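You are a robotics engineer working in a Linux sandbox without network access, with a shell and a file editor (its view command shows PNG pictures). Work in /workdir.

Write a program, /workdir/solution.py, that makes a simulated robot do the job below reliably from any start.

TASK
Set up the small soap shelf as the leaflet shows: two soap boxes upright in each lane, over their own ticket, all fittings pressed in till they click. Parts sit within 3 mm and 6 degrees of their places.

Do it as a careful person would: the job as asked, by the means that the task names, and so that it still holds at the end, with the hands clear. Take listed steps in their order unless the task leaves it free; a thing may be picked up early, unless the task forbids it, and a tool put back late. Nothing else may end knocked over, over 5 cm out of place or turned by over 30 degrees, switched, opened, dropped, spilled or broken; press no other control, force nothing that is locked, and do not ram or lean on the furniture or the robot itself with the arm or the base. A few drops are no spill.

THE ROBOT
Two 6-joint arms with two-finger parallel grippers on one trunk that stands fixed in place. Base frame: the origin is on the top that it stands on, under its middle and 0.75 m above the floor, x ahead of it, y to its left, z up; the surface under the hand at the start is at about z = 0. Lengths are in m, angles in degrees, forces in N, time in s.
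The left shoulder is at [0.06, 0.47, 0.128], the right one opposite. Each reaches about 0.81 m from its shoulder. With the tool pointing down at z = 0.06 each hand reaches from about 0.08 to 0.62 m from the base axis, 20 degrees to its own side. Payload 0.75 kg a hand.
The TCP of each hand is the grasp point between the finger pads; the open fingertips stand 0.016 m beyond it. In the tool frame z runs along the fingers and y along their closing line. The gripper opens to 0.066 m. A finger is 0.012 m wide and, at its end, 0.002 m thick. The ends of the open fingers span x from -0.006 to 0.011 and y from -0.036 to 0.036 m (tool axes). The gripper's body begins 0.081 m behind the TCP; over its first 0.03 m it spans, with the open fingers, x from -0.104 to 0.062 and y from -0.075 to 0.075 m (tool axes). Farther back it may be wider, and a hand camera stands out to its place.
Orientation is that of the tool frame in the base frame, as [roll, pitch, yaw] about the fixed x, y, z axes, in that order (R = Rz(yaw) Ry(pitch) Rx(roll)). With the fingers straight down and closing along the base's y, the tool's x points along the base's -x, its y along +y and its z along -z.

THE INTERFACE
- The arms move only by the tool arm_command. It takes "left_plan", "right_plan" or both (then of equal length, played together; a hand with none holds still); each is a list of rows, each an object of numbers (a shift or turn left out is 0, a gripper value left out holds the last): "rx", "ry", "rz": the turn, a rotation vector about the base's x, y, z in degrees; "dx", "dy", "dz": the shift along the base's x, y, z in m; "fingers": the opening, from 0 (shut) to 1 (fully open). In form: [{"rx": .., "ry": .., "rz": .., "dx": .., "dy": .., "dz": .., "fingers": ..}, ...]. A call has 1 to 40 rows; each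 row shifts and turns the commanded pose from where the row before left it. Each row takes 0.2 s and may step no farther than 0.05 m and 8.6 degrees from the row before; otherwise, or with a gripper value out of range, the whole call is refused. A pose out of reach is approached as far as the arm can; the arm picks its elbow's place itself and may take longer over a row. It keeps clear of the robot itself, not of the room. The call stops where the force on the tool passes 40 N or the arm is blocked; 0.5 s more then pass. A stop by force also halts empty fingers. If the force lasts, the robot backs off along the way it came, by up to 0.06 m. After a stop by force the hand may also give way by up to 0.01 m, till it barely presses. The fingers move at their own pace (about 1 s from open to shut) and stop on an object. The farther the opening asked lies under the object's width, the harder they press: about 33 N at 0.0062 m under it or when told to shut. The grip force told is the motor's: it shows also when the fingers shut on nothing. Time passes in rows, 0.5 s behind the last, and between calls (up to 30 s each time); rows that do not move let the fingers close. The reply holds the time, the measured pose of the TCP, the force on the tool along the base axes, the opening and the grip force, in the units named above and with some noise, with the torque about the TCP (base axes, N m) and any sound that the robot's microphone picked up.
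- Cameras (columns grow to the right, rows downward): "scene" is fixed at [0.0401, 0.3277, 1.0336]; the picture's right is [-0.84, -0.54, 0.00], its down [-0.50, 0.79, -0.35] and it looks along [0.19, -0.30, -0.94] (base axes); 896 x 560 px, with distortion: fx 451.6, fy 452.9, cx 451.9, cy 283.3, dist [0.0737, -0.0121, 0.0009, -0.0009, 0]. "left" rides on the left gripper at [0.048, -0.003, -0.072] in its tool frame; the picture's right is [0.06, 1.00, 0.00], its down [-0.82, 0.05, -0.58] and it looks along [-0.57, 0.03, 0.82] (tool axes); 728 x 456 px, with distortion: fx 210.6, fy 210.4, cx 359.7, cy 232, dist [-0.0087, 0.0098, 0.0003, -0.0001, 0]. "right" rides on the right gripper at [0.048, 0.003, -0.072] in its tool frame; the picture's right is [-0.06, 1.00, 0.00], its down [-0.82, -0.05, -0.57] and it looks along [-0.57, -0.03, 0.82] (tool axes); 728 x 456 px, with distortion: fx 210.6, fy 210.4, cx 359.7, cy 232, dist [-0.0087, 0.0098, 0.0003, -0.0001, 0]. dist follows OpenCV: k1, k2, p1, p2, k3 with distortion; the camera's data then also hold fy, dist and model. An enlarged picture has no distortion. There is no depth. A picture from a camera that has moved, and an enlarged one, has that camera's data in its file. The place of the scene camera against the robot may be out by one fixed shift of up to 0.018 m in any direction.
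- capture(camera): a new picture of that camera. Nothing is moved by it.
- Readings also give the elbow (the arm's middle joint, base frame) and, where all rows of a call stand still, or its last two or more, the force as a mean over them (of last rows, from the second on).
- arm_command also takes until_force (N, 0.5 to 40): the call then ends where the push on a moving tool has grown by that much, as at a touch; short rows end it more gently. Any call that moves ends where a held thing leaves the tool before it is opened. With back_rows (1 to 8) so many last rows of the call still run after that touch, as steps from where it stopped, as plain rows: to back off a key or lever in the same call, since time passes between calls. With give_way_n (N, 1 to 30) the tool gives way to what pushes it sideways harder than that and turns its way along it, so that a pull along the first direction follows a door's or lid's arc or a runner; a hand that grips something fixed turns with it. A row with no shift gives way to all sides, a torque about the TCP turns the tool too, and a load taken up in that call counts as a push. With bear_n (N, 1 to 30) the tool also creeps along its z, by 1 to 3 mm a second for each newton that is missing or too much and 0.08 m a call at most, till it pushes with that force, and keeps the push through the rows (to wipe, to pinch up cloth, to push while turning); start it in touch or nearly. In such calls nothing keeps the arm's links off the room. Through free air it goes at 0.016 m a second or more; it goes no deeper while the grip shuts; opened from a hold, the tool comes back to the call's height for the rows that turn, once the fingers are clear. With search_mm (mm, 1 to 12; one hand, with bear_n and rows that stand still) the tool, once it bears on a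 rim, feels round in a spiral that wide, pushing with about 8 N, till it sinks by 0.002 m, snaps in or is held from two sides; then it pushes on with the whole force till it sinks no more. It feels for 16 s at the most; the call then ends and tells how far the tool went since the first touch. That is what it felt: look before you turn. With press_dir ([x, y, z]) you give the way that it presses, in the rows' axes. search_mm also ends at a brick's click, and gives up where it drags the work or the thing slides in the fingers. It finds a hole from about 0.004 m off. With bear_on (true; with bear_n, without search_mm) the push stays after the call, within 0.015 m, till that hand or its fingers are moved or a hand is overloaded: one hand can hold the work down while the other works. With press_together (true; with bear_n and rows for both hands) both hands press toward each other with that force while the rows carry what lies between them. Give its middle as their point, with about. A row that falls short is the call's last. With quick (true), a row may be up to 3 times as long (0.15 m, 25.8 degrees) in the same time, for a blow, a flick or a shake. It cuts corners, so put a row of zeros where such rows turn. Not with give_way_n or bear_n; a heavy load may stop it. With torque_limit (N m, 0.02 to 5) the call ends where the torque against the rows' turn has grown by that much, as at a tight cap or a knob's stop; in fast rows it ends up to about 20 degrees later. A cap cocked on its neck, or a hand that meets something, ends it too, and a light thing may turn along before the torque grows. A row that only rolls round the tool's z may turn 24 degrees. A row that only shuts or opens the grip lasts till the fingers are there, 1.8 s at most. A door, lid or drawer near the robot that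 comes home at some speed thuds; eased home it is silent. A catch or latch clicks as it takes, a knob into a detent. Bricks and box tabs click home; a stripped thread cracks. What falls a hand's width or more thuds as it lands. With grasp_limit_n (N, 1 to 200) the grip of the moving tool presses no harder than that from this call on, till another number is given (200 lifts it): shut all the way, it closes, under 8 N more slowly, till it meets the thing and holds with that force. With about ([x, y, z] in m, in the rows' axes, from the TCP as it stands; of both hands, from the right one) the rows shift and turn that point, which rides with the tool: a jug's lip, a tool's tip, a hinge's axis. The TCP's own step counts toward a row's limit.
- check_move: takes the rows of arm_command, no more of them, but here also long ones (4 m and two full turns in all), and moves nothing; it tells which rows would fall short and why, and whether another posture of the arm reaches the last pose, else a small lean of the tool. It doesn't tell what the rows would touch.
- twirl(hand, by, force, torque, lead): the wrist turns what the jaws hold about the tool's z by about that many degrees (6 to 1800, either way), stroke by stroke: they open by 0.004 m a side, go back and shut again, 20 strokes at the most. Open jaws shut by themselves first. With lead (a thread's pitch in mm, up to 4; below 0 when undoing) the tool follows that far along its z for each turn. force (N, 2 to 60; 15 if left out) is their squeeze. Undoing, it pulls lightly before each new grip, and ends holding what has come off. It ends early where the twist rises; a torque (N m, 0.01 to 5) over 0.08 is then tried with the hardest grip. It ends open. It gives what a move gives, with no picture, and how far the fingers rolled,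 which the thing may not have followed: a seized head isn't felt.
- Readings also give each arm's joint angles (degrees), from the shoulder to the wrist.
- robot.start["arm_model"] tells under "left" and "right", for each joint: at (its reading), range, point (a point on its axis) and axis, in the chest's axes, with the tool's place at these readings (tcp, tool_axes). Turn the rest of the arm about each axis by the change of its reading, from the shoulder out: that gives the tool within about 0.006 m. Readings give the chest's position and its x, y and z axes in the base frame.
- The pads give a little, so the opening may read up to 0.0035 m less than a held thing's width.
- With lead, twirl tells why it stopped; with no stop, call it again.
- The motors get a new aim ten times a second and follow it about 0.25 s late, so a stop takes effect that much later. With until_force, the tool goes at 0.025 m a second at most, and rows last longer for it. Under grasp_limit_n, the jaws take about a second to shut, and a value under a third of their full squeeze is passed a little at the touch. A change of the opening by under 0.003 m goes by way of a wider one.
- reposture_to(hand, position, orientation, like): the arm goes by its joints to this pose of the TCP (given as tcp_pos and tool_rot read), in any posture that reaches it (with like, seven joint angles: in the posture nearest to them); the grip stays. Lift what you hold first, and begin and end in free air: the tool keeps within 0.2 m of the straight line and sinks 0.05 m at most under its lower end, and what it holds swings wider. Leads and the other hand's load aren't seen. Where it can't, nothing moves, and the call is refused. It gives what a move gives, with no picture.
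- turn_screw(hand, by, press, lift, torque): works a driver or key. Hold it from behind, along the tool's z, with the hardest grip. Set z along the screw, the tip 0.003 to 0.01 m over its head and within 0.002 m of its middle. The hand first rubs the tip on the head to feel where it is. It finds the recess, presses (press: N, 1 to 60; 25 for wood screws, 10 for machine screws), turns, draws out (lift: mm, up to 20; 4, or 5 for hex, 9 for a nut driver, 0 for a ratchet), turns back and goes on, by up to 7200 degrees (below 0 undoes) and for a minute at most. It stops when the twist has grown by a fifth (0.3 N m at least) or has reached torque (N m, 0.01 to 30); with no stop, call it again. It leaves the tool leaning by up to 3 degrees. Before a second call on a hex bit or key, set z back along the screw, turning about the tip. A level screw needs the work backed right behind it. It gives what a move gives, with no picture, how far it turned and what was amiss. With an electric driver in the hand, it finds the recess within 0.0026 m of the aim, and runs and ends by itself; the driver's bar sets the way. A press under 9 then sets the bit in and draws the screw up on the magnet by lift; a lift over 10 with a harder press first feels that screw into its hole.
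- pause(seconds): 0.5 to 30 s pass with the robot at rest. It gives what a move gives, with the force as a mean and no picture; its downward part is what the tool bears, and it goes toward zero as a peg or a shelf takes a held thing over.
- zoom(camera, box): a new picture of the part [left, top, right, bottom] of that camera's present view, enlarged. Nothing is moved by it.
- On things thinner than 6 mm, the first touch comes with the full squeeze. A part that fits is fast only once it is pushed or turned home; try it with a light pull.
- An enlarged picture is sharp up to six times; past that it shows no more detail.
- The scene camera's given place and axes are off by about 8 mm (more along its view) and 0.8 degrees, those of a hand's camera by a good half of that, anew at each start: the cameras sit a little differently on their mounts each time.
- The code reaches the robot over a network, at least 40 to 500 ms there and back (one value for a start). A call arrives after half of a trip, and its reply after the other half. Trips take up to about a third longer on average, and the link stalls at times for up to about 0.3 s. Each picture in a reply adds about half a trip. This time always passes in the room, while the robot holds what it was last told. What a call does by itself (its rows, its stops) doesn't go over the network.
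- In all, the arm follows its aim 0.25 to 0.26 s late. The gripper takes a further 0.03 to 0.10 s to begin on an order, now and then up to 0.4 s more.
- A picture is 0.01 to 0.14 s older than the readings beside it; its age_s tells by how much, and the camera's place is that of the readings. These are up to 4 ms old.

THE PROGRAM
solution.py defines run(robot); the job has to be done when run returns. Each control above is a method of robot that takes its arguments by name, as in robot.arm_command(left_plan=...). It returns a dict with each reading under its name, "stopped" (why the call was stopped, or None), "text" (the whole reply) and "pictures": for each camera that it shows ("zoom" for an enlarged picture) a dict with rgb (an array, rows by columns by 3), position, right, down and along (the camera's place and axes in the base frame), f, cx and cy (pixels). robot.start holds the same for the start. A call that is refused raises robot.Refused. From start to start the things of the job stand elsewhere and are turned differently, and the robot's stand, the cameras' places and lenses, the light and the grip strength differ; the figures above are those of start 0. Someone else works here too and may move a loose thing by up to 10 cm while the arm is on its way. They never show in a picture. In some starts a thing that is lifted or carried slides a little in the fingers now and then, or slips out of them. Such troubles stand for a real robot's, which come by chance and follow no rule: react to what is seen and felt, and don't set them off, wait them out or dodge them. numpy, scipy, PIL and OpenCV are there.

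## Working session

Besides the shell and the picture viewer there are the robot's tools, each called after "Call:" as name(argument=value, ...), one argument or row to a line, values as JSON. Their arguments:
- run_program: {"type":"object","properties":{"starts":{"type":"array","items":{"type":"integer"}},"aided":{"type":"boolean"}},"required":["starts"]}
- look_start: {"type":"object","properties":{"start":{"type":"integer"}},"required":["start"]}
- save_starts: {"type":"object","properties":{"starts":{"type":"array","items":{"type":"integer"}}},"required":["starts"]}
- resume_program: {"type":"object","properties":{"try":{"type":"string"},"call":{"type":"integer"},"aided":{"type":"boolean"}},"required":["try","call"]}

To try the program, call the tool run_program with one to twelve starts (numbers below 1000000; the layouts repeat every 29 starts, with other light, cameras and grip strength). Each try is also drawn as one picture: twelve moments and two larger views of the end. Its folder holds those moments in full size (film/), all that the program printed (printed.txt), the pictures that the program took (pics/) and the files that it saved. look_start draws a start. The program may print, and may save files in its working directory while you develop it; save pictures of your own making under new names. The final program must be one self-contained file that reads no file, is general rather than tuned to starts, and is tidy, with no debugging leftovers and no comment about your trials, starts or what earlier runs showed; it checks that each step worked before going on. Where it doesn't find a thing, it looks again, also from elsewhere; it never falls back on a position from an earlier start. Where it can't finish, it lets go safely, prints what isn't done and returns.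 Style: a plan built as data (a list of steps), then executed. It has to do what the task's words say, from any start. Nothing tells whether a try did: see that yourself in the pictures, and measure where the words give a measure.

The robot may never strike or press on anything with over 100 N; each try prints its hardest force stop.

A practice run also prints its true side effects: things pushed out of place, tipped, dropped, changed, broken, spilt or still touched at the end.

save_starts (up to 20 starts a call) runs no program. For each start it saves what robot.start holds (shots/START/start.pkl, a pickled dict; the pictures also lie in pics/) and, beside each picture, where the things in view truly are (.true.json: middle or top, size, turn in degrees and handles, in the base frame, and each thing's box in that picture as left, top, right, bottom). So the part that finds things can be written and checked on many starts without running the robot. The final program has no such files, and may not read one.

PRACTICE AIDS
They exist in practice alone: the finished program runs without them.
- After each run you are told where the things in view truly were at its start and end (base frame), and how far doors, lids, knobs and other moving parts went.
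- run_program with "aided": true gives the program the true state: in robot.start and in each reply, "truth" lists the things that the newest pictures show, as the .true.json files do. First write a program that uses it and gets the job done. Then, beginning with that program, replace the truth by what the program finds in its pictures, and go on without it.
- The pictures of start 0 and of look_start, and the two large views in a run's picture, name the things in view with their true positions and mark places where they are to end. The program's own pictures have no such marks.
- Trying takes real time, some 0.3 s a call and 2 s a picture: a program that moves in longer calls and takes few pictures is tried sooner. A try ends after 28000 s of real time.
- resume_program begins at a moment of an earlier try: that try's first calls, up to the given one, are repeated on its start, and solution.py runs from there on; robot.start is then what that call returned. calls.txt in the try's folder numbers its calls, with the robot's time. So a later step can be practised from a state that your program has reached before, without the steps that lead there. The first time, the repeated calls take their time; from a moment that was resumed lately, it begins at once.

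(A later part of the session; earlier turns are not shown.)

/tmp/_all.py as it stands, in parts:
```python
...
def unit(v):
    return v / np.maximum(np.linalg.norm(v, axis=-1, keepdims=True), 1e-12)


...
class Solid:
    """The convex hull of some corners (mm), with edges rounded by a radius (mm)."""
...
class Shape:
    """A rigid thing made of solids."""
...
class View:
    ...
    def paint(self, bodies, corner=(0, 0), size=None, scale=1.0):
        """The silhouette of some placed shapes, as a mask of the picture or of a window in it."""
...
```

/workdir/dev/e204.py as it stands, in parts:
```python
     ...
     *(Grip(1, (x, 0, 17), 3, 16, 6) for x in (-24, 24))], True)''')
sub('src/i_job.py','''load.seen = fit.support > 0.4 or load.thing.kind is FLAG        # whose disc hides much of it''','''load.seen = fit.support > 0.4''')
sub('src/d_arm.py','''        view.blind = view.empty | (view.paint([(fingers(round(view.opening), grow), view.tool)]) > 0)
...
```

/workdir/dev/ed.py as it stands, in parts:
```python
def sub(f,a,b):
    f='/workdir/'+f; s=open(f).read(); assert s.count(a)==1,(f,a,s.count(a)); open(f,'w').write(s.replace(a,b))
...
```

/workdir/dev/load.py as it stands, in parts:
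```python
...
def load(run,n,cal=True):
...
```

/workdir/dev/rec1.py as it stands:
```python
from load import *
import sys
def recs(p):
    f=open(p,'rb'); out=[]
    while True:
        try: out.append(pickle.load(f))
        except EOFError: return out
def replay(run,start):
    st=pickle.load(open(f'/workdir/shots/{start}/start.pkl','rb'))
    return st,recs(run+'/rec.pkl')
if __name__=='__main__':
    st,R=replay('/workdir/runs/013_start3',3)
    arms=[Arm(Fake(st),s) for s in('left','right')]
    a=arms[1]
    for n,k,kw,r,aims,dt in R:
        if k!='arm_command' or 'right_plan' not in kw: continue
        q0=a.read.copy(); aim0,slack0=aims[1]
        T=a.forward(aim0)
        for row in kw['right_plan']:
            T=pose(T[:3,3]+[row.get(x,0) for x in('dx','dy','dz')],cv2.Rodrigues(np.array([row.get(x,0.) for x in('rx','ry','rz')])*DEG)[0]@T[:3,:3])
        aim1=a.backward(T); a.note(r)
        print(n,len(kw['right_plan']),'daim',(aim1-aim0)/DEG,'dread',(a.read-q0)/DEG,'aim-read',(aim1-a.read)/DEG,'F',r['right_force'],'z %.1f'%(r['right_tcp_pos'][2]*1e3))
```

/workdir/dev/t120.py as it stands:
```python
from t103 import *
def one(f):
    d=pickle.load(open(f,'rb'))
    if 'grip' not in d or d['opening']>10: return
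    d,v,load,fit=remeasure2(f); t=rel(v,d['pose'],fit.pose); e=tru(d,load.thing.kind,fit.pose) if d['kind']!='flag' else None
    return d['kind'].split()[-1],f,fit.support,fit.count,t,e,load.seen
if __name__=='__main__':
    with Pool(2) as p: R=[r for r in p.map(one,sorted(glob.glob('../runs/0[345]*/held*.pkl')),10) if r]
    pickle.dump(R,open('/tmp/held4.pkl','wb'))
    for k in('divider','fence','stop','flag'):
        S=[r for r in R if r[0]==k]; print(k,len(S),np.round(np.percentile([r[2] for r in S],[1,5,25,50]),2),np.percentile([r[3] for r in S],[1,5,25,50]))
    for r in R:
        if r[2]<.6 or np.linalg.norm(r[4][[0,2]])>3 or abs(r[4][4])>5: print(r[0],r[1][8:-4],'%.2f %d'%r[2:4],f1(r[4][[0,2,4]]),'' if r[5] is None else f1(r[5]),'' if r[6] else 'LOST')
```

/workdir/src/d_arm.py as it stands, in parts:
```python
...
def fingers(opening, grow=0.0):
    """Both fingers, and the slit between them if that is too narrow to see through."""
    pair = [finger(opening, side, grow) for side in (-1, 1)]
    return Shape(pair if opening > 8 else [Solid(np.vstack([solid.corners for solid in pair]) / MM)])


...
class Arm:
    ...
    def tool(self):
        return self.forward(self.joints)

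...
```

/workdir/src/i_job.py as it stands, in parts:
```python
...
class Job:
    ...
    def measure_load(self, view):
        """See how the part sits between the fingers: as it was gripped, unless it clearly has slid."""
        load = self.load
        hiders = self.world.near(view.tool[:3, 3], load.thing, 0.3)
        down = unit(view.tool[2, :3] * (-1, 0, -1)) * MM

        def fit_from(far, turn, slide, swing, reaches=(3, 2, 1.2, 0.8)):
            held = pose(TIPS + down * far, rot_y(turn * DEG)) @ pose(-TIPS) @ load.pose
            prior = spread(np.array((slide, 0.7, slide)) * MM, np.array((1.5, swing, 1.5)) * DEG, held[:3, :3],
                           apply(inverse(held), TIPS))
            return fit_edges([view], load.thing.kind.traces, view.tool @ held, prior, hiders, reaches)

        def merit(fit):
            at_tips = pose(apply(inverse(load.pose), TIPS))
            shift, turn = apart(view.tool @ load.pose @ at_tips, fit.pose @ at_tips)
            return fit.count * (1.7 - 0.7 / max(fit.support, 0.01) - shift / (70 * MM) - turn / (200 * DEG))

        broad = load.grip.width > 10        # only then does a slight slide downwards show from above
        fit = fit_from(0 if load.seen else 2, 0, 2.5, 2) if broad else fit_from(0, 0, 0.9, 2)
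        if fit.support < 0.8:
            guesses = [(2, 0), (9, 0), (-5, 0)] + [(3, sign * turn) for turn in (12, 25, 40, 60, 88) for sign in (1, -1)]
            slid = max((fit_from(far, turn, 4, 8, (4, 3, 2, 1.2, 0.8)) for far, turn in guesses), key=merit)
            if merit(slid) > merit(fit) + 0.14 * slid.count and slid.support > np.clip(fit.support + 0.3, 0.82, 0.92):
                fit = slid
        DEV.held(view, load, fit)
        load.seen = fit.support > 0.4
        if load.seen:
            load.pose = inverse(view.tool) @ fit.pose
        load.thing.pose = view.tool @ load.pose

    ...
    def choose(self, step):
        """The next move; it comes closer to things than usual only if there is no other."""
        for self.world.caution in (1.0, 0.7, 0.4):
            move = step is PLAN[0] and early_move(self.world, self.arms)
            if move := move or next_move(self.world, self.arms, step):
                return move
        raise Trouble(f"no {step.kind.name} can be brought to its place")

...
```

```bash
cd /workdir/dev; grep -n "def heldview" -A12 *.py | head -30; python3 - <<'EOF'
import pickle,glob,collections,numpy as np
from w import *
o=collections.defaultdict(list)
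for f in glob.glob('../runs/05*/held*.pkl')+glob.glob('../runs/049*/held*.pkl'):
    d=pickle.load(open(f,'rb')); o[d['kind'].split()[-1],d['grip'][0]].append(d['opening'])
for k,v in o.items(): print(k,len(v),np.round(np.percentile(v,[0,5,50,95,100]),1))
EOF
```

```text
t56.py:3:def heldview(d):
t56.py-4-    v=View.__new__(View); v.raw=cv2.imdecode(d['rgb'],1); v.balance=np.float32([1,1,1]); v.focal,v.centre=d['focal'],d['centre']; v.size=np.array(v.rgb.shape[1::-1]); v.pose=d['cam']; v.tool=d['tool']
t56.py-5-    v.blind=v.empty|(v.paint([(fingers(round(d['opening']),1.5),d['tool'])])>0); return v
t56.py-6-def remeasure(f):
t56.py-7-    d=pickle.load(open(f,'rb')); v=heldview(d); run=os.path.dirname(f); n=int(f.split('held')[-1][:-4])
t56.py-8-    st=max(k for k in (int(s.split('state')[-1][:-4]) for s in glob.glob(run+'/state*.pkl')) if k<=n)
t56.py-9-    S=pickle.load(open(f'{run}/state{st}.pkl','rb')); W=World(); W.base=S['base']; W.things=[Thing(KIND[k],p,ft) for k,p,ft in S['things'] if ft]
t56.py-10-    job=Job.__new__(Job); job.world=W; job.load=Load(None,Thing(KIND[d['kind']],np.eye(4)),None,d['pose'],[]); out={}
t56.py-11-    DEV.held=lambda view,load,fit: out.update(fit=fit)
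t56.py-12-    job.measure_load(v); DEV.truth=d['truth']; DEV.job=job; DEV.tbase=None
t56.py-13-    return d,v,job.load,out['fit']
t56.py-14-if __name__=='__main__':
t56.py-15-    for f in sys.argv[1:]:
('ticket', 0) 57 [52.7 52.7 52.8 53.  53. ]
('box', 1) 128 [29.  29.  29.3 29.4 29.6]
('fence', 1) 64 [1.7 1.7 1.9 2.  2. ]
('flag', 1) 26 [4.7 4.8 5.  5.  5. ]
('divider', 0) 89 [1.7 1.7 1.9 2.  2.9]
('stop', 0) 53 [2.6 2.6 2.9 3.  3. ]
('stop', 1) 5 [ 2.2  2.3 26.7 26.9 26.9]
('box', 2) 1 [51.2 51.2 51.2 51.2 51.2]
```

```bash
cd /workdir/dev; cat ed.py; cp /tmp/src_050/d_arm.py ../src/d_arm.py; python3 - <<'EOF'
from ed import *
sub('src/i_job.py','''        down = unit(view.tool[2, :3] * (-1, 0, -1)) * MM

        def fit_from''','''        down = unit(view.tool[2, :3] * (-1, 0, -1)) * MM
        if load.thing.kind is FLAG:     # the slit between the fingers would pass for its stem
            jaws = Solid(fingers(round(view.opening), 1.5).corners / MM)
            view.blind |= view.paint([(Shape([jaws]), view.tool)]) > 0

        def fit_from''')
EOF
sed -i 's/v.tool=d\[.tool.\]$/v.tool=d["tool"]; v.opening=d["opening"]/' t56.py; sed -n 3,5p t56.py; time python3 t120.py
```

```text
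def sub(f,a,b):
    f='/workdir/'+f; s=open(f).read(); assert s.count(a)==1,(f,a,s.count(a)); open(f,'w').write(s.replace(a,b))
def cut(f,a,b,new):
    f='/workdir/'+f; s=open(f).read(); assert s.count(a)==1,(a,s.count(a)); i=s.index(a); j=s.index(b,i+1) if b else len(s); open(f,'w').write(s[:i]+new+s[j:])
def heldview(d):
    v=View.__new__(View); v.raw=cv2.imdecode(d['rgb'],1); v.balance=np.float32([1,1,1]); v.focal,v.centre=d['focal'],d['centre']; v.size=np.array(v.rgb.shape[1::-1]); v.pose=d['cam']; v.tool=d["tool"]; v.opening=d["opening"]
    v.blind=v.empty|(v.paint([(fingers(round(d['opening']),1.5),d['tool'])])>0); return v
divider 257 [0.32 0.69 0.82 0.88] [ 21.92  66.6   91.   104.  ]
fence 165 [0.64 0.7  0.79 0.84] [36.64 39.   44.   48.  ]
stop 209 [0.74 0.83 0.93 0.96] [43.08 54.4  80.   87.  ]
flag 76 [0.02 0.08 0.85 0.97] [ 0.75  3.75 30.   34.  ]
stop 032_start11/held504 0.99 110 [-0.7 2.9 -5.2] [0.7 0.2 2.0 0.8] 
flag 032_start11/held604 0.97 32 [-3.8 9.0 -0.9]  
flag 032_start11/held626 0.88 46 [-1.2 -4.1 25.2]  
flag 032_start11/held635 0.22 7 [0.0 -0.0 -0.0]  LOST
flag 032_start11/held653 0.42 13 [0.0 -0.0 -0.0]  
stop 032_start15/held376 0.94 112 [-0.7 4.7 -12.8] [0.3 0.8 1.6 0.3] 
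stop 037_start40/held461 0.73 83 [-0.3 3.2 0.9] [1.0 -1.3 4.7 -2.4] 
divider 037_start45/held144 0.48 46 [-0.0 0.1 -0.5] [-1.3 -1.5 -0.4 -0.4] 
stop 037_start47/held486 0.98 62 [-0.3 -2.6 -11.1]  
stop 037_start48/held468 1.00 76 [-1.7 6.2 -7.9]  
stop 037_start48/held471 1.00 76 [-1.9 5.7 -1.8]  
stop 043_start47/held459 1.00 76 [-0.7 3.1 -0.1] [1.0 -0.9 2.2 -0.2] 
stop 043_start60/held503 1.00 100 [-2.2 0.3 -9.7] [-0.1 -1.4 2.7 0.3] 
fence 043_start61/held186 0.50 29 [-0.4 0.1 -0.3] [-0.6 -0.7 -3.4 -1.2] 
stop 043_start61/held521 1.00 80 [-1.0 3.1 0.3] [1.4 0.6 -0.9 0.5] 
stop 043_start64/held572 0.95 86 [-3.6 -1.7 -9.3] [-0.6 -0.5 1.2 1.1] 
stop 044_start60/held498 1.00 99 [-1.2 0.3 -5.8] [-0.0 -0.9 2.2 0.9] 
stop 047_start66/held461 0.78 80 [-1.1 4.0 0.8] [-0.1 0.1 2.4 -0.2] 
stop 047_start66/held498 0.97 110 [2.6 4.4 0.7] [-1.1 -1.1 1.3 3.3] 
stop 047_start66/held501 0.97 108 [-0.3 3.2 -0.3] [-2.7 -1.3 2.1 1.2] 
stop 047_start71/held498 0.96 77 [-1.6 4.1 -5.9] [0.5 0.4 2.5 -0.1] 
divider 049_start22/held163 0.33 29 [0.9 0.0 0.1]  LOST
divider 049_start22/held168 0.47 38 [0.2 -0.3 0.4]  
divider 049_start22/held171 0.24 18 [0.1 0.1 0.6]  LOST
divider 049_start22/held176 0.29 16 [0.0 -0.0 -0.6]  LOST
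divider 049_start22/held181 0.30 17 [-0.2 -0.1 -0.4]  LOST
divider 049_start22/held186 0.46 25 [0.0 0.2 0.9]  
divider 051_start52/held147 0.95 106 [-2.4 3.7 0.6]  
stop 051_start57/held473 0.40 34 [-0.8 -0.2 -1.6]  LOST
stop 051_start57/held476 0.84 107 [1.9 8.0 -11.9]  
flag 051_start57/held644 1.00 30 [-2.2 2.5 -14.0]  
flag 051_start57/held655 1.00 25 [-1.9 0.8 -16.0]  
flag 051_start57/held672 0.03 1 [-0.0 -0.0 0.0]  LOST
flag 051_start57/held686 0.03 1 [-0.0 -0.0 0.0]  LOST
flag 051_start57/held762 0.07 3 [0.0 0.0 -0.0]  LOST
flag 051_start57/held774 0.11 5 [-0.0 -0.0 0.0]  LOST
flag 051_start57/held781 0.09 4 [-0.1 0.0 -0.0]  LOST
flag 051_start57/held793 0.00 0 [-0.0 -0.0 0.0]  LOST
real	0m48.877s
user	1m32.367s
sys	0m0.764s
```

```bash
cd /workdir/dev; time python3 t115.py 8 23 4; cat t114.py | head -30
```

```text
layout 23 051_start52/state81.pkl 81s: FAIL front fence ['[620.8 399.0 13.5]']; box relay; box relay; box relay; stop relay; ticket relay; ticket relay
layout 4 043_start62/state81.pkl 73s: ticket relay; divider relay; stop relay; fence relay; box relay; box relay; box relay; stop relay; ticket relay
from w import *
job=state('../runs/051_start52/state171.pkl',23); W=job.world
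f=max([t for t in W.loose if t.kind is FENCE],key=lambda t:t.middle[0]); W.caution=.4
print(f1(f.middle/MM),np.degrees(np.arctan2(f.pose[1,0],f.pose[0,0])),[(t.kind.name,f1(t.middle/MM)) for t in W.near(f.middle,f,.15)])
print(sorted({(h.grip.tips,round(np.degrees(np.arctan2(h.tool[0,2],-h.tool[2,2])))) for h in holds(FENCE)}))
o=take_options(W,job.arms,f,f.pose)
res=[]
for x in o:
    tools=[s@x.hold.tool for s in x.way[::-1]]
    c=[W.arm_clearance(x.arm,x.arm.backward(t),x.opening,f)/MM for t in tools]
    res.append((min(c),x,c))
for m,x,c in sorted(res,key=lambda r:-r[0])[:12]:
    t=x.way[-1]@x.hold.tool
    print(x.hold.grip.tips,'z',np.round(t[:3,2],2),'op',x.opening,'strain %.1f'%x.strain,np.round(c),why(W,x.arm,x.arm.backward(t),x.opening,f))
real	1m21.478s
user	2m29.792s
sys	0m0.194s
```

```bash
cd /workdir/dev; python3 t114.py; cat ../src/g_world.py; ls ../runs/051_start52 | head -30
```

```text
[620.8 399.0 13.5] 12.0 [('back stop', '[528.1 413.8 28.0]'), ('back stop', '[650.2 471.1 28.0]')]
[((-24, 0, 17), -80), ((-24, 0, 17), -70), ((-24, 0, 17), -60), ((-24, 0, 17), -50), ((-24, 0, 17), -40), ((-24, 0, 17), -30), ((-24, 0, 17), -20), ((-24, 0, 17), -15), ((-24, 0, 17), -10), ((-24, 0, 17), -5), ((-24, 0, 17), 0), ((-24, 0, 17), 5), ((-24, 0, 17), 10), ((-24, 0, 17), 15), ((-24, 0, 17), 20), ((-24, 0, 17), 30), ((-24, 0, 17), 40), ((-24, 0, 17), 50), ((-24, 0, 17), 60), ((-24, 0, 17), 70), ((-24, 0, 17), 80), ((-24, 0, 17), 90), ((-12, 0, 11), -30), ((-12, 0, 11), -20), ((-12, 0, 11), -15), ((-12, 0, 11), -10), ((-12, 0, 11), -5), ((-12, 0, 11), 0), ((-12, 0, 11), 5), ((-12, 0, 11), 10), ((-12, 0, 11), 15), ((-12, 0, 11), 20), ((-12, 0, 11), 30), ((0, 0, 11), -30), ((0, 0, 11), -20), ((0, 0, 11), -15), ((0, 0, 11), -10), ((0, 0, 11), -5), ((0, 0, 11), 0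), ((0, 0, 11), 5), ((0, 0, 11), 10), ((0, 0, 11), 15), ((0, 0, 11), 20), ((0, 0, 11), 30), ((12, 0, 11), -30), ((12, 0, 11), -20), ((12, 0, 11), -15), ((12, 0, 11), -10), ((12, 0, 11), -5), ((12, 0, 11), 0), ((12, 0, 11), 5), ((12, 0, 11), 10), ((12, 0, 11), 15), ((12, 0, 11), 20), ((12, 0, 11), 30), ((24, 0, 17), -90), ((24, 0, 17), -80), ((24, 0, 17), -70), ((24, 0, 17), -60), ((24, 0, 17), -50), ((24, 0, 17), -40), ((24, 0, 17), -30), ((24, 0, 17), -20), ((24, 0, 17), -15), ((24, 0, 17), -10), ((24, 0, 17), -5), ((24, 0, 17), 0), ((24, 0, 17), 5), ((24, 0, 17), 10), ((24, 0, 17), 15), ((24, 0, 17), 20), ((24, 0, 17), 30), ((24, 0, 17), 40), ((24, 0, 17), 50), ((24, 0, 17), 60), ((24, 0, 17), 70), ((24, 0, 17), 80)]
(-24, 0, 17) z [ 0.33 -0.3  -0.9 ] op 24 strain 7.3 [4. 6. 7.] [('fingers', 'room', 8), ('body0', 'room', 10)]
(-24, 0, 17) z [ 0.41 -0.27 -0.87] op 24 strain 7.5 [4. 5. 7.] [('fingers', 'room', 7)]
(-24, 0, 17) z [ 0.25 -0.32 -0.91] op 24 strain 7.2 [2. 7. 8.] [('fingers', 'room', 9), ('body0', 'room', 6)]
(-24, 0, 17) z [ 0.56 -0.21 -0.8 ] op 24 strain 8.6 [2. 3. 6.] [('fingers', 'room', 5), ('body1', 'back stop', 4)]
(-24, 0, 17) z [ 0.31 -0.21 -0.93] op 22 strain 6.1 [1. 3. 6.] [('fingers', 'room', 5), ('body0', 'room', 10)]
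(-24, 0, 17) z [ 0.39 -0.18 -0.9 ] op 22 strain 6.3 [1. 3. 6.] [('fingers', 'room', 5)]
(-24, 0, 17) z [ 0.54 -0.13 -0.83] op 22 strain 7.2 [-0.  2.  5.] [('fingers', 'room', 4)]
(-12, 0, 11) z [ 0.41 -0.27 -0.87] op 34 strain 5.3 [-0.  1.  3.] [('fingers', 'room', 4), ('body0', 'room', 8), ('body1', 'back stop', 4), ('table', 0)]
(-24, 0, 17) z [ 0.54 -0.13 -0.83] op 22 strain 8.4 [-1.  2.  5.] [('fingers', 'room', 3), ('fingers', 'back stop', 3)]
(-24, 0, 17) z [ 0.23 -0.23 -0.95] op 22 strain 6.0 [-2.  4.  6.] [('fingers', 'room', 6), ('body0', 'room', 2)]
(12, 0, 11) z [ 0.56 -0.21 -0.8 ] op 34 strain 6.1 [-2. -0.  1.] [('fingers', 'room', 3), ('body0', 'room', 2), ('body1', 'back stop', 4), ('table', -1)]
(-24, 0, 17) z [ 0.51 -0.01 -0.86] op 18 strain 5.3 [-3. -0.  4.] [('fingers', 'room', 1)]
# ---------------------------------------------------------------- what stands on the table

CELL = 5 * MM
CELL_X, CELL_Y, CELL_Z = (np.arange(*span, CELL) for span in ((-0.06, 0.86), (-0.7, 0.86), (0, 0.15)))
CELLS = np.stack(np.meshgrid(CELL_X, CELL_Y, [0.0], indexing="ij"), -1)[:, :, 0]
STAND = Shape(
    [prism(arc((0, 0), 55, 0, 315, 8), (0, 60), 2), block((-200, 32), both(32), (0, 600))]
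    + [solid for y in both(SHOULDER[1] / MM) for solid in (
        prism(arc((SHOULDER[0] / MM, y), 108, 22.5, 337.5, 8), (0, 22), 2),
        prism(arc((SHOULDER[0] / MM, y), 96, 22.5, 337.5, 8), (0, 160), 2))], spacing=12 * MM)


def room(near, right, back, left, foot, span):
    """The table's two free edges, the two walls, and the leaflet that leans back from its foot (mm)."""
    return Shape([block((-300, near), (-900, left), (0, 35)), block((-300, back), (-900, right), (0, 35)),
                  block((back, back + 100), (-900, left), (0, 700)),
                  block((-300, back), (left, left + 100), (0, 700)),
                  prism([(foot, 0), (foot + 140, 265), (back, 265), (back, 0)], span, 1)], spacing=12 * MM)


def table_counts(views, points):
    """In how many pictures the table shows at each point, or behind it."""
    counts = np.zeros(points.shape[:-1], int)
    for view in views:
        pixels = view.project(points)
        near = np.linalg.norm(points - view.pose[:3, 3], axis=-1) < 0.7
        counts += near & view.sees(pixels) & pick_pixels(~grown(~view.mask("table"), 1), pixels)
    return counts


def bare_cells(views):
    return cv2.morphologyEx(np.uint8(table_counts(views, CELLS) > 0), cv2.MORPH_OPEN, np.ones((3, 3))) > 0


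class World:
    """The room, the base and the parts, as far as they are known."""

    def __init__(self):
        self.room = room(-30, -600, 630, 585, 440, (-300, 350))     # what is safe until it is seen
        self.base, self.things = None, []
        self.clutter = np.zeros((0, 3))
        self.caution = 1.0                                  # the share of the usual margins that is kept
        self.mishaps = []                                   # the tool's poses at which a move has failed

    @property
    def fixed(self):
        base = [] if self.base is None else [(BASE, self.base)]
        return [(self.room, np.eye(4)), (STAND, np.eye(4))] + base

    @property
    def loose(self):
        return [thing for thing in self.things if not thing.fitted]

    def near(self, point, besides=None, reach=0.2):
        return [thing for thing in self.things
                if thing is not besides and np.linalg.norm(thing.middle - point) < reach]

    def add(self, thing):
        """Take in a part that is found late, and so was taken for clutter."""
        self.things.append(thing)
        self.clutter = self.clutter[thing.kind.shape.distance(apply(inverse(thing.pose), self.clutter)) > 0.03]

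    def having(self, things):
        other = copy.copy(self)
        other.things = things
        return other

    def at_turn_of(self, kind):
        """The last step for a kind of part, and the world as it will be by then."""
        index = max(k for k, step in enumerate(PLAN) if step.kind is kind)
        left = [thing for thing in self.loose if any(step.kind is thing.kind for step in PLAN[index:])]
        return PLAN[index], self.having(
            left + [Thing(step.kind, self.base @ step.seat, True) for step in PLAN[:index]])

    def measure_room(self, views):
        """The walls and the leaflet stand where the bare table ends."""
        bare = bare_cells(views)
        across = np.where(bare, CELL_Y, 0)[(CELL_X > 0.25) & (CELL_X < 0.6)]
        right, left = np.median(across.min(1)) + 0.06, np.median(across.max(1))
        ends = np.where(bare, CELL_X[:, None], 0).max(0)
        within = (CELL_Y > -0.45) & (CELL_Y < left - 0.05)
        near = np.median(np.where(bare, CELL_X[:, None], 0).min(0)[within]) + 0.02
        back = np.percentile(ends[within], 75)
        short = np.r_[0, within & (ends < back - 0.1), 0]
        runs = np.flatnonzero(np.diff(short)).reshape(-1, 2)
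        first, last = max(runs, key=lambda run: run[1] - run[0], default=(0, 1))
        self.room = room(*np.array([near, right, back, left, np.percentile(ends[first:last], 70)]) / MM,
                         CELL_Y[[first, last]] / MM)

    def measure_clutter(self, views):
        """Whatever else hides the table is in the way too."""
        bodies = self.fixed + [thing.body for thing in self.things]
        hidden = np.zeros(CELLS.shape[:2], int)
        for view in views:
            pixels = view.project(CELLS)
            hidden += view.sees(pixels) & ~pick_pixels(grown(view.paint(bodies), 3), pixels)
        spots = CELLS[cv2.morphologyEx(np.uint8((hidden > 1) & ~bare_cells(views)), cv2.MORPH_OPEN,
                                       np.ones((2, 2))) > 0]
        for shape, placed in bodies:
            spots = spots[shape.distance(apply(inverse(placed), spots + (0, 0, CELL))) > 0.02]
        self.clutter = (spots[:, None] + CELL_Z[:, None] * (0, 0, 1)).reshape(-1, 3)
        self.carve(views)

    def carve(self, views):
        """There is no clutter where a view of the table passes, and none that floats."""
        points = self.clutter[table_counts(views, self.clutter) == 0]
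        cells = tuple(np.rint((points - CELLS[0, 0]) / CELL).astype(int).T)
        filled = np.zeros((len(CELL_X), len(CELL_Y), len(CELL_Z)), bool)
        filled[cells] = True
        heaps = label(filled, np.ones((3, 3, 3)))[0]
        self.clutter = points[np.isin(heaps[cells], heaps[..., 0])]

    def clearance(self, body, ignore=None, table=True):
        """How much room a placed shape has beyond the margin that each neighbour calls for."""
        shape, placed = body
        margins = zip(self.fixed, (10 * MM, 8 * MM, 1 * MM))
        margins = [*margins, *((thing.body, (1 if thing.fitted else 4) * MM)
                               for thing in self.things if thing is not ignore)]
        least = min(gap(body, other) - margin * self.caution for other, margin in margins)
        if table:
            least = min(least, apply(placed, shape.corners)[:, 2].min() - 2 * MM)
        near = self.clutter[(np.abs(self.clutter - placed[:3, 3]) < 0.2).all(1)]
        return min(least, shape.nearest(apply(inverse(placed), near), 0.03) - 6 * MM * self.caution)

    def arm_clearance(self, arm, q, opening, ignore=None, held=None):
        """The same for an arm, whose gripper must also keep off its links.

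        With held, the part that is ignored is in the hand, at that pose in the tool's frame."""
        tool, (elbow, corner) = arm.forward(q), arm.elbow(q)
        wrist = tool[:3, 3] - tool[:3, 2] * HAND
        links = np.vstack([np.linspace(arm.shoulder, elbow, 10),
                           np.linspace(elbow, wrist + unit(elbow - wrist) * 0.105, 8)])
        hand = gripper(opening)
        bodies = [(hand, tool)] + ([] if held is None else [(ignore.kind.shape, tool @ held)])
        return min(*(self.clearance(body, ignore) for body in bodies),
                   self.room.nearest(np.r_[links, [corner]], 0.1) - 0.045,
                   hand.nearest(apply(inverse(tool), links), 0.1) - 0.025)
calls.txt
film
film.png
held108.pkl
held130.pkl
held147.pkl
held165.pkl
held181.pkl
held92.pkl
log.txt
pics
printed.txt
rec.pkl
solution.py
state120.pkl
state137.pkl
state155.pkl
state171.pkl
state81.pkl
state98.pkl
v01a.jpg
v01b.jpg
v02a.jpg
v02b.jpg
v03a.jpg
v03b.jpg
v04a.jpg
v04b.jpg
v05a.jpg
v05b.jpg
```

```bash
cd /workdir/dev; python3 - <<'EOF'
from ed import *
sub('src/i_job.py','(1.0, 0.7, 0.4):','(1.0, 0.7, 0.4, 0.1):')
EOF
(python3 t115.py 0 23 & python3 t115.py 5 23; wait); python3 tr.py ../runs/051_start57 . | head -120
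```

```text
layout 23 051_start52/state81.pkl 58s: fence relay c0.7 [620.8 399.0] (-24, 0, 17); box relay; box relay; box relay; stop relay; ticket relay
layout 23 051_start52/state81.pkl 81s: fence relay c0.1 [620.8 399.0] (-24, 0, 17); box relay; box relay; box relay; stop relay; ticket relay
3 call 115 t=260 the divider at 42, 14 mm on the base left final from [178.2 366.2 23.0] tips (0, 0, 18) slant 5/5
    >> call 116 arm_command stopped in row 13 (left hand): the arm was blocked (arm near the robot's body); the comman
  TROUBLE at call 116: stopped in row 13 (left hand): the arm was blocked (arm near the robot's body); open 65.9 tips [175.6 366.7 88.6]
  world: wanting [] []
14 call 355 t=631 the olive box at 0, 13.5 mm on the base right RELAY to [140.0 -60.0 0.0] from [531.4 -239.3 25.9] tips (0, 0, 30) slant 10/10
  seen 0.94 148 [0.4 0.3 -0.3 0.1 0.1 -1.2]
  gripped 29.4 of 30 F 21.3
  held 0.94 111 [-0.3 -0.2 -6.1 -0.2 0.9 -0.1] open 29.4
  TROUBLE at call 366: the olive box has slid in the fingers; open 29.4 tips [139.6 -61.2 74.1]
  held 0.92 109 [0.2 -0.1 -0.4 -0.1 0.1 -0.0] open 29.4
    at [0.0 0.8 0.9] [-0.1 -0.1 0.0] F [-0.3 0.2 1.9]
    at [-0.1 -1.0 0.3] [-0.1 -0.0 -0.1] F [0.0 1.6 1.3]
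    at [-1.6 -0.4 -0.9] [0.2 -0.0 0.0] F [0.3 0.4 5.4]
    at [-1.6 -0.4 -0.9] [0.2 -0.0 0.0] F [-3.3 1.4 7.8]
    at [-1.5 -0.5 -0.9] [0.2 -0.0 0.0] F [0.2 -0.5 6.9]
    at [-1.6 -0.2 -0.7] [0.2 -0.1 0.0] F [2.0 -1.2 -0.8] released
17 call 462 t=775 the back stop at -84, 44.4 mm on the base left final from [355.0 384.4 28.0] tips (0, 7.5, 29) slant 0/0
  seen 0.99 123 [0.1 -0.3 -0.2 -0.4 0.1 0.4]
  gripped 3.0 of 4 F 21.4
  held 0.40 34 [-0.3 1.6 -0.0 1.6 0.3 0.2] open 3.0
  TROUBLE at call 473: the back stop cannot be made out between the fingers; open 3.0 tips [250.3 172.4 110.8]
  held 0.84 107 [0.3 4.2 -8.9 11.9 -0.7 -0.2] open 3.0
  TROUBLE at call 476: the back stop has slid in the fingers; open 3.0 tips [423.7 256.4 76.9]
  held 0.84 107 [0.0 -0.0 -0.1 -0.0 -0.1 -0.0] open 3.0
    at [-0.0 0.4 -0.9] [0.1 0.1 -0.0] F [-0.4 0.7 2.6]
    at [0.5 0.7 -0.7] [0.0 0.2 -0.0] F [0.4 0.3 2.1]
    at [1.1 0.2 0.4] [0.1 -0.1 -0.1] F [-0.9 2.4 9.6]
    at [1.2 0.1 0.3] [0.1 -0.1 -0.1] F [-0.2 1.4 10.0]
    at [1.2 0.1 0.2] [0.1 -0.1 -0.1] F [-1.0 -0.2 8.0]
    at [1.9 -0.1 0.2] [0.0 -0.3 0.1] F [0.0 0.8 -0.7] released
25 call 621 t=1050 the flag at 134, -65 mm on the base right final from [479.3 -325.1 51.9] tips (0, 0, 24) slant 5/5
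  seen 0.95 100 [1.3 -0.9 -0.0 -0.3 0.2 -0.6]
  gripped 5.0 of 6 F 21.0
  held 0.70 56 [0.7 -0.0 -0.2 -0.7 -0.6 -0.3] open 5.0
  base 0.67 250 [-0.4 -0.4 -0.8 -0.2 0.0 0.0]
    at [1.4 0.1 0.6] [-0.1 -0.4 0.1] F [-0.7 0.9 1.9]
    at [0.3 -0.9 -1.8] [-0.2 -0.0 0.2] F [-1.1 0.3 1.8]
    at [0.6 -0.3 1.5] [0.1 0.0 0.0] F [-0.3 0.2 2.2]
    at [-0.2 1.8 7.8] [0.5 0.3 -0.1] F [1.5 -2.6 19.1]
    wiggle
    at [-0.7 3.0 7.4] [0.8 0.7 -0.2] F [0.7 -1.1 14.4]
    wiggle
    at [-0.9 1.8 5.8] [0.8 0.4 -0.0] F [2.4 -3.2 12.9]
    at [-0.8 1.5 5.7] [0.7 0.4 -0.1] F [2.3 -1.6 13.5]
    at [-0.7 1.5 5.6] [0.7 0.3 -0.0] F [0.6 -2.2 17.5]
  TROUBLE at call 640: the flag has met the rim of its slot; open 5.1 tips [249.7 -78.7 43.2]
  held 0.24 20 [-0.1 -0.1 -0.1 -0.6 0.1 -0.3] open 5.0
  base 0.84 288 [0.4 -0.1 -0.6 -0.1 -0.1 0.0]
    at [-1.2 0.6 0.7] [0.2 -0.1 -0.1] F [-0.4 -0.0 1.5]
    at [-1.1 0.5 0.3] [0.2 -0.1 -0.1] F [-1.0 0.7 2.0]
    at [0.8 -0.2 -0.7] [-0.3 0.3 -0.0] F [-0.8 0.1 1.8]
    at [0.1 0.6 4.4] [0.2 0.1 -0.1] F [-0.9 -0.1 12.2]
    wiggle
    at [-4.3 -0.2 2.7] [0.6 0.4 0.4] F [-3.8 1.6 11.1]
    wiggle
    at [-4.9 -0.3 2.2] [0.6 0.4 0.5] F [-3.8 -0.4 6.4]
    at [-5.1 -0.5 2.0] [0.5 0.6 0.3] F [-3.6 1.0 7.6]
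  TROUBLE at call 651: the flag gives way instead of going in; open 5.0 tips [248.7 -79.1 39.9]
  held 0.31 26 [0.0 -0.0 0.0 0.1 -0.1 0.1] open 5.0
  base 0.64 247 [-0.6 1.1 -0.3 0.1 0.1 -0.1]
    at [2.4 -1.9 0.4] [0.2 0.0 -0.0] F [-0.5 0.7 2.6]
    at [-1.3 -1.0 -0.2] [-0.1 -0.1 -0.1] F [2.6 -3.9 -0.7]
    at [-1.4 -0.4 0.5] [-0.0 -0.1 -0.2] F [1.8 -3.5 -0.4]
    at [0.5 -1.5 -1.6] [-0.4 -0.1 0.4] F [0.3 -0.9 0.8]
    at [0.0 0.4 0.4] [-0.0 0.1 0.3] F [-0.5 -0.1 1.9]
    at [-0.5 1.1 6.1] [0.3 0.2 -0.6] F [1.4 -4.0 11.7]
    wiggle
    at [-1.3 0.9 4.4] [0.3 0.3 -0.3] F [2.2 -7.0 9.8]
    wiggle
    at [-0.5 0.6 3.9] [0.2 -0.0 -0.4] F [3.7 -9.6 8.7]
    at [-0.6 0.6 3.8] [0.2 -0.0 -0.5] F [2.5 -4.4 13.0]
    at [-0.4 0.5 3.7] [0.2 -0.1 -0.1] F [1.1 -3.3 16.8]
    at [0.3 0.5 3.1] [0.2 -0.2 -0.2] F [0.4 -2.8 19.7]
    at [2.5 0.5 1.7] [0.0 -0.7 0.3] F [1.7 -3.4 18.3]
    at [8.8 0.6 -4.1] [-0.3 -1.9 0.2] F [3.5 0.4 17.5]
  TROUBLE at call 668: the flag gives way instead of going in; open 5.1 tips [254.7 -86.7 34.1]
  held 0.01 1 [0.0 -0.0 0.0 -0.0 -0.0 -0.0] open 5.0
  base 0.74 253 [0.3 -0.0 -0.7 -0.1 -0.0 0.0]
    at [-0.8 0.0 1.2] [0.1 0.2 0.0] F [-0.8 0.0 2.2]
    at [-0.1 0.5 -0.7] [-0.0 0.1 -0.0] F [-0.3 0.4 1.9]
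    at [0.6 0.7 1.6] [-0.1 -0.1 0.1] F [-1.2 -0.2 3.3]
    at [0.3 0.5 1.1] [0.0 -0.1 0.2] F [-1.0 2.6 4.4]
    at [-0.8 -0.3 -0.2] [-0.1 0.1 0.2] F [-2.1 1.0 6.9]
    at [-2.4 -0.9 -1.5] [0.0 0.5 0.2] F [-4.9 6.2 15.1]
    at [-3.5 -1.0 -2.2] [0.0 0.7 -0.1] F [-4.3 4.9 11.9]
    at [-3.9 -1.3 -2.6] [-0.1 0.8 0.1] F [-3.6 5.5 15.9]
    at [-4.5 -1.2 -3.5] [-0.2 0.9 0.1] F [-6.2 10.1 16.2]
    at [-5.0 -1.1 -4.0] [-0.2 1.0 -0.0] F [-7.7 9.0 18.6]
  TROUBLE at call 682: the flag gives way instead of going in; open 5.1 tips [248.0 -79.3 33.8]
  held 0.01 1 [0.0 -0.0 0.0 -0.0 -0.0 -0.0] open 5.0
    at [-0.6 0.2 2.8] [0.4 0.1 0.5] F [-0.5 0.2 3.2]
    at [0.7 -0.8 0.7] [-0.0 -0.2 0.0] F [0.4 -0.6 2.4]
    at [0.4 0.1 -1.5] [-0.1 -0.2 0.1] F [0.6 0.9 2.4]
    at [0.0 -1.3 -2.5] [-0.3 -0.1 0.0] F [0.2 -0.3 1.4]
    at [0.1 -1.6 -2.7] [-0.3 -0.1 0.1] F [-1.5 -0.3 2.1]
    at [0.9 -1.6 -2.7] [-0.3 -0.1 0.1] F [-0.9 1.4 0.8] released
26 call 693 t=1239 the flag at 134, -65 mm on the base right final from [300.0 -340.0 51.9] tips (0, 0, 24) slant 10/10
  seen 0.49 46 [-2.9 -0.2 0.0 -0.0 -0.0 -0.5]
  TROUBLE at call 695: the flag is not where it was; open 65.3 tips [299.9 -340.3 122.3]
  world: wanting [] [('flag', '[265.9 -358.6 17.1]', 'LYING')]
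29 call 739 t=1340 the flag at 134, -65 mm on the base right final from [420.0 -180.0 51.9] tips (0, 0, 24) slant 20/20
  seen 0.97 134 [-1.1 -2.5 -0.0 -0.3 0.2 -0.2]
  gripped 5.0 of 6 F 20.9
  held 0.74 83 [0.6 0.0 -0.2 -0.4 -0.6 -1.2] open 5.0
  base 0.68 262 [0.5 -0.2 -0.8 -0.2 -0.1 -0.1]
    at [1.4 1.1 0.6] [-0.1 -0.1 -0.3] F [-0.3 0.5 1.7]
    at [1.0 0.2 -0.2] [-0.1 -0.0 0.0] F [0.6 0.6 1.4]
    at [0.1 -0.3 0.2] [0.2 -0.1 0.1] F [-0.7 1.1 1.5]
    at [-2.1 1.1 7.3] [0.6 0.6 0.1] F [3.0 -1.4 15.1]
    wiggle
    at [-3.2 2.0 6.8] [0.8 1.0 -0.2] F [-0.4 1.6 11.9]
    wiggle
    at [-1.9 1.1 5.5] [0.7 0.7 0.2] F [2.9 -4.2 9.4]
    at [-1.9 1.1 5.5] [0.6 0.7 0.2] F [-0.6 -1.0 11.8]
    at [1.4 1.1 4.2] [0.8 -0.3 0.7] F [-0.3 -0.4 14.3]
    at [7.3 1.2 -0.2] [1.0 -1.6 1.4] F [1.6 1.9 15.5]
  TROUBLE at call 758: the flag gives way instead of going in; open 5.1 tips [254.4 -86.8 37.3]
  held 0.17 17 [-0.0 -0.7 -0.1 -1.9 0.1 -0.9] open 5.0
  base 0.63 182 [0.3 -0.1 -1.1 -0.0 0.0 0.1]
    at [0.2 1.5 2.5] [0.3 -0.3 -0.0] F [-1.7 0.7 1.5]
```

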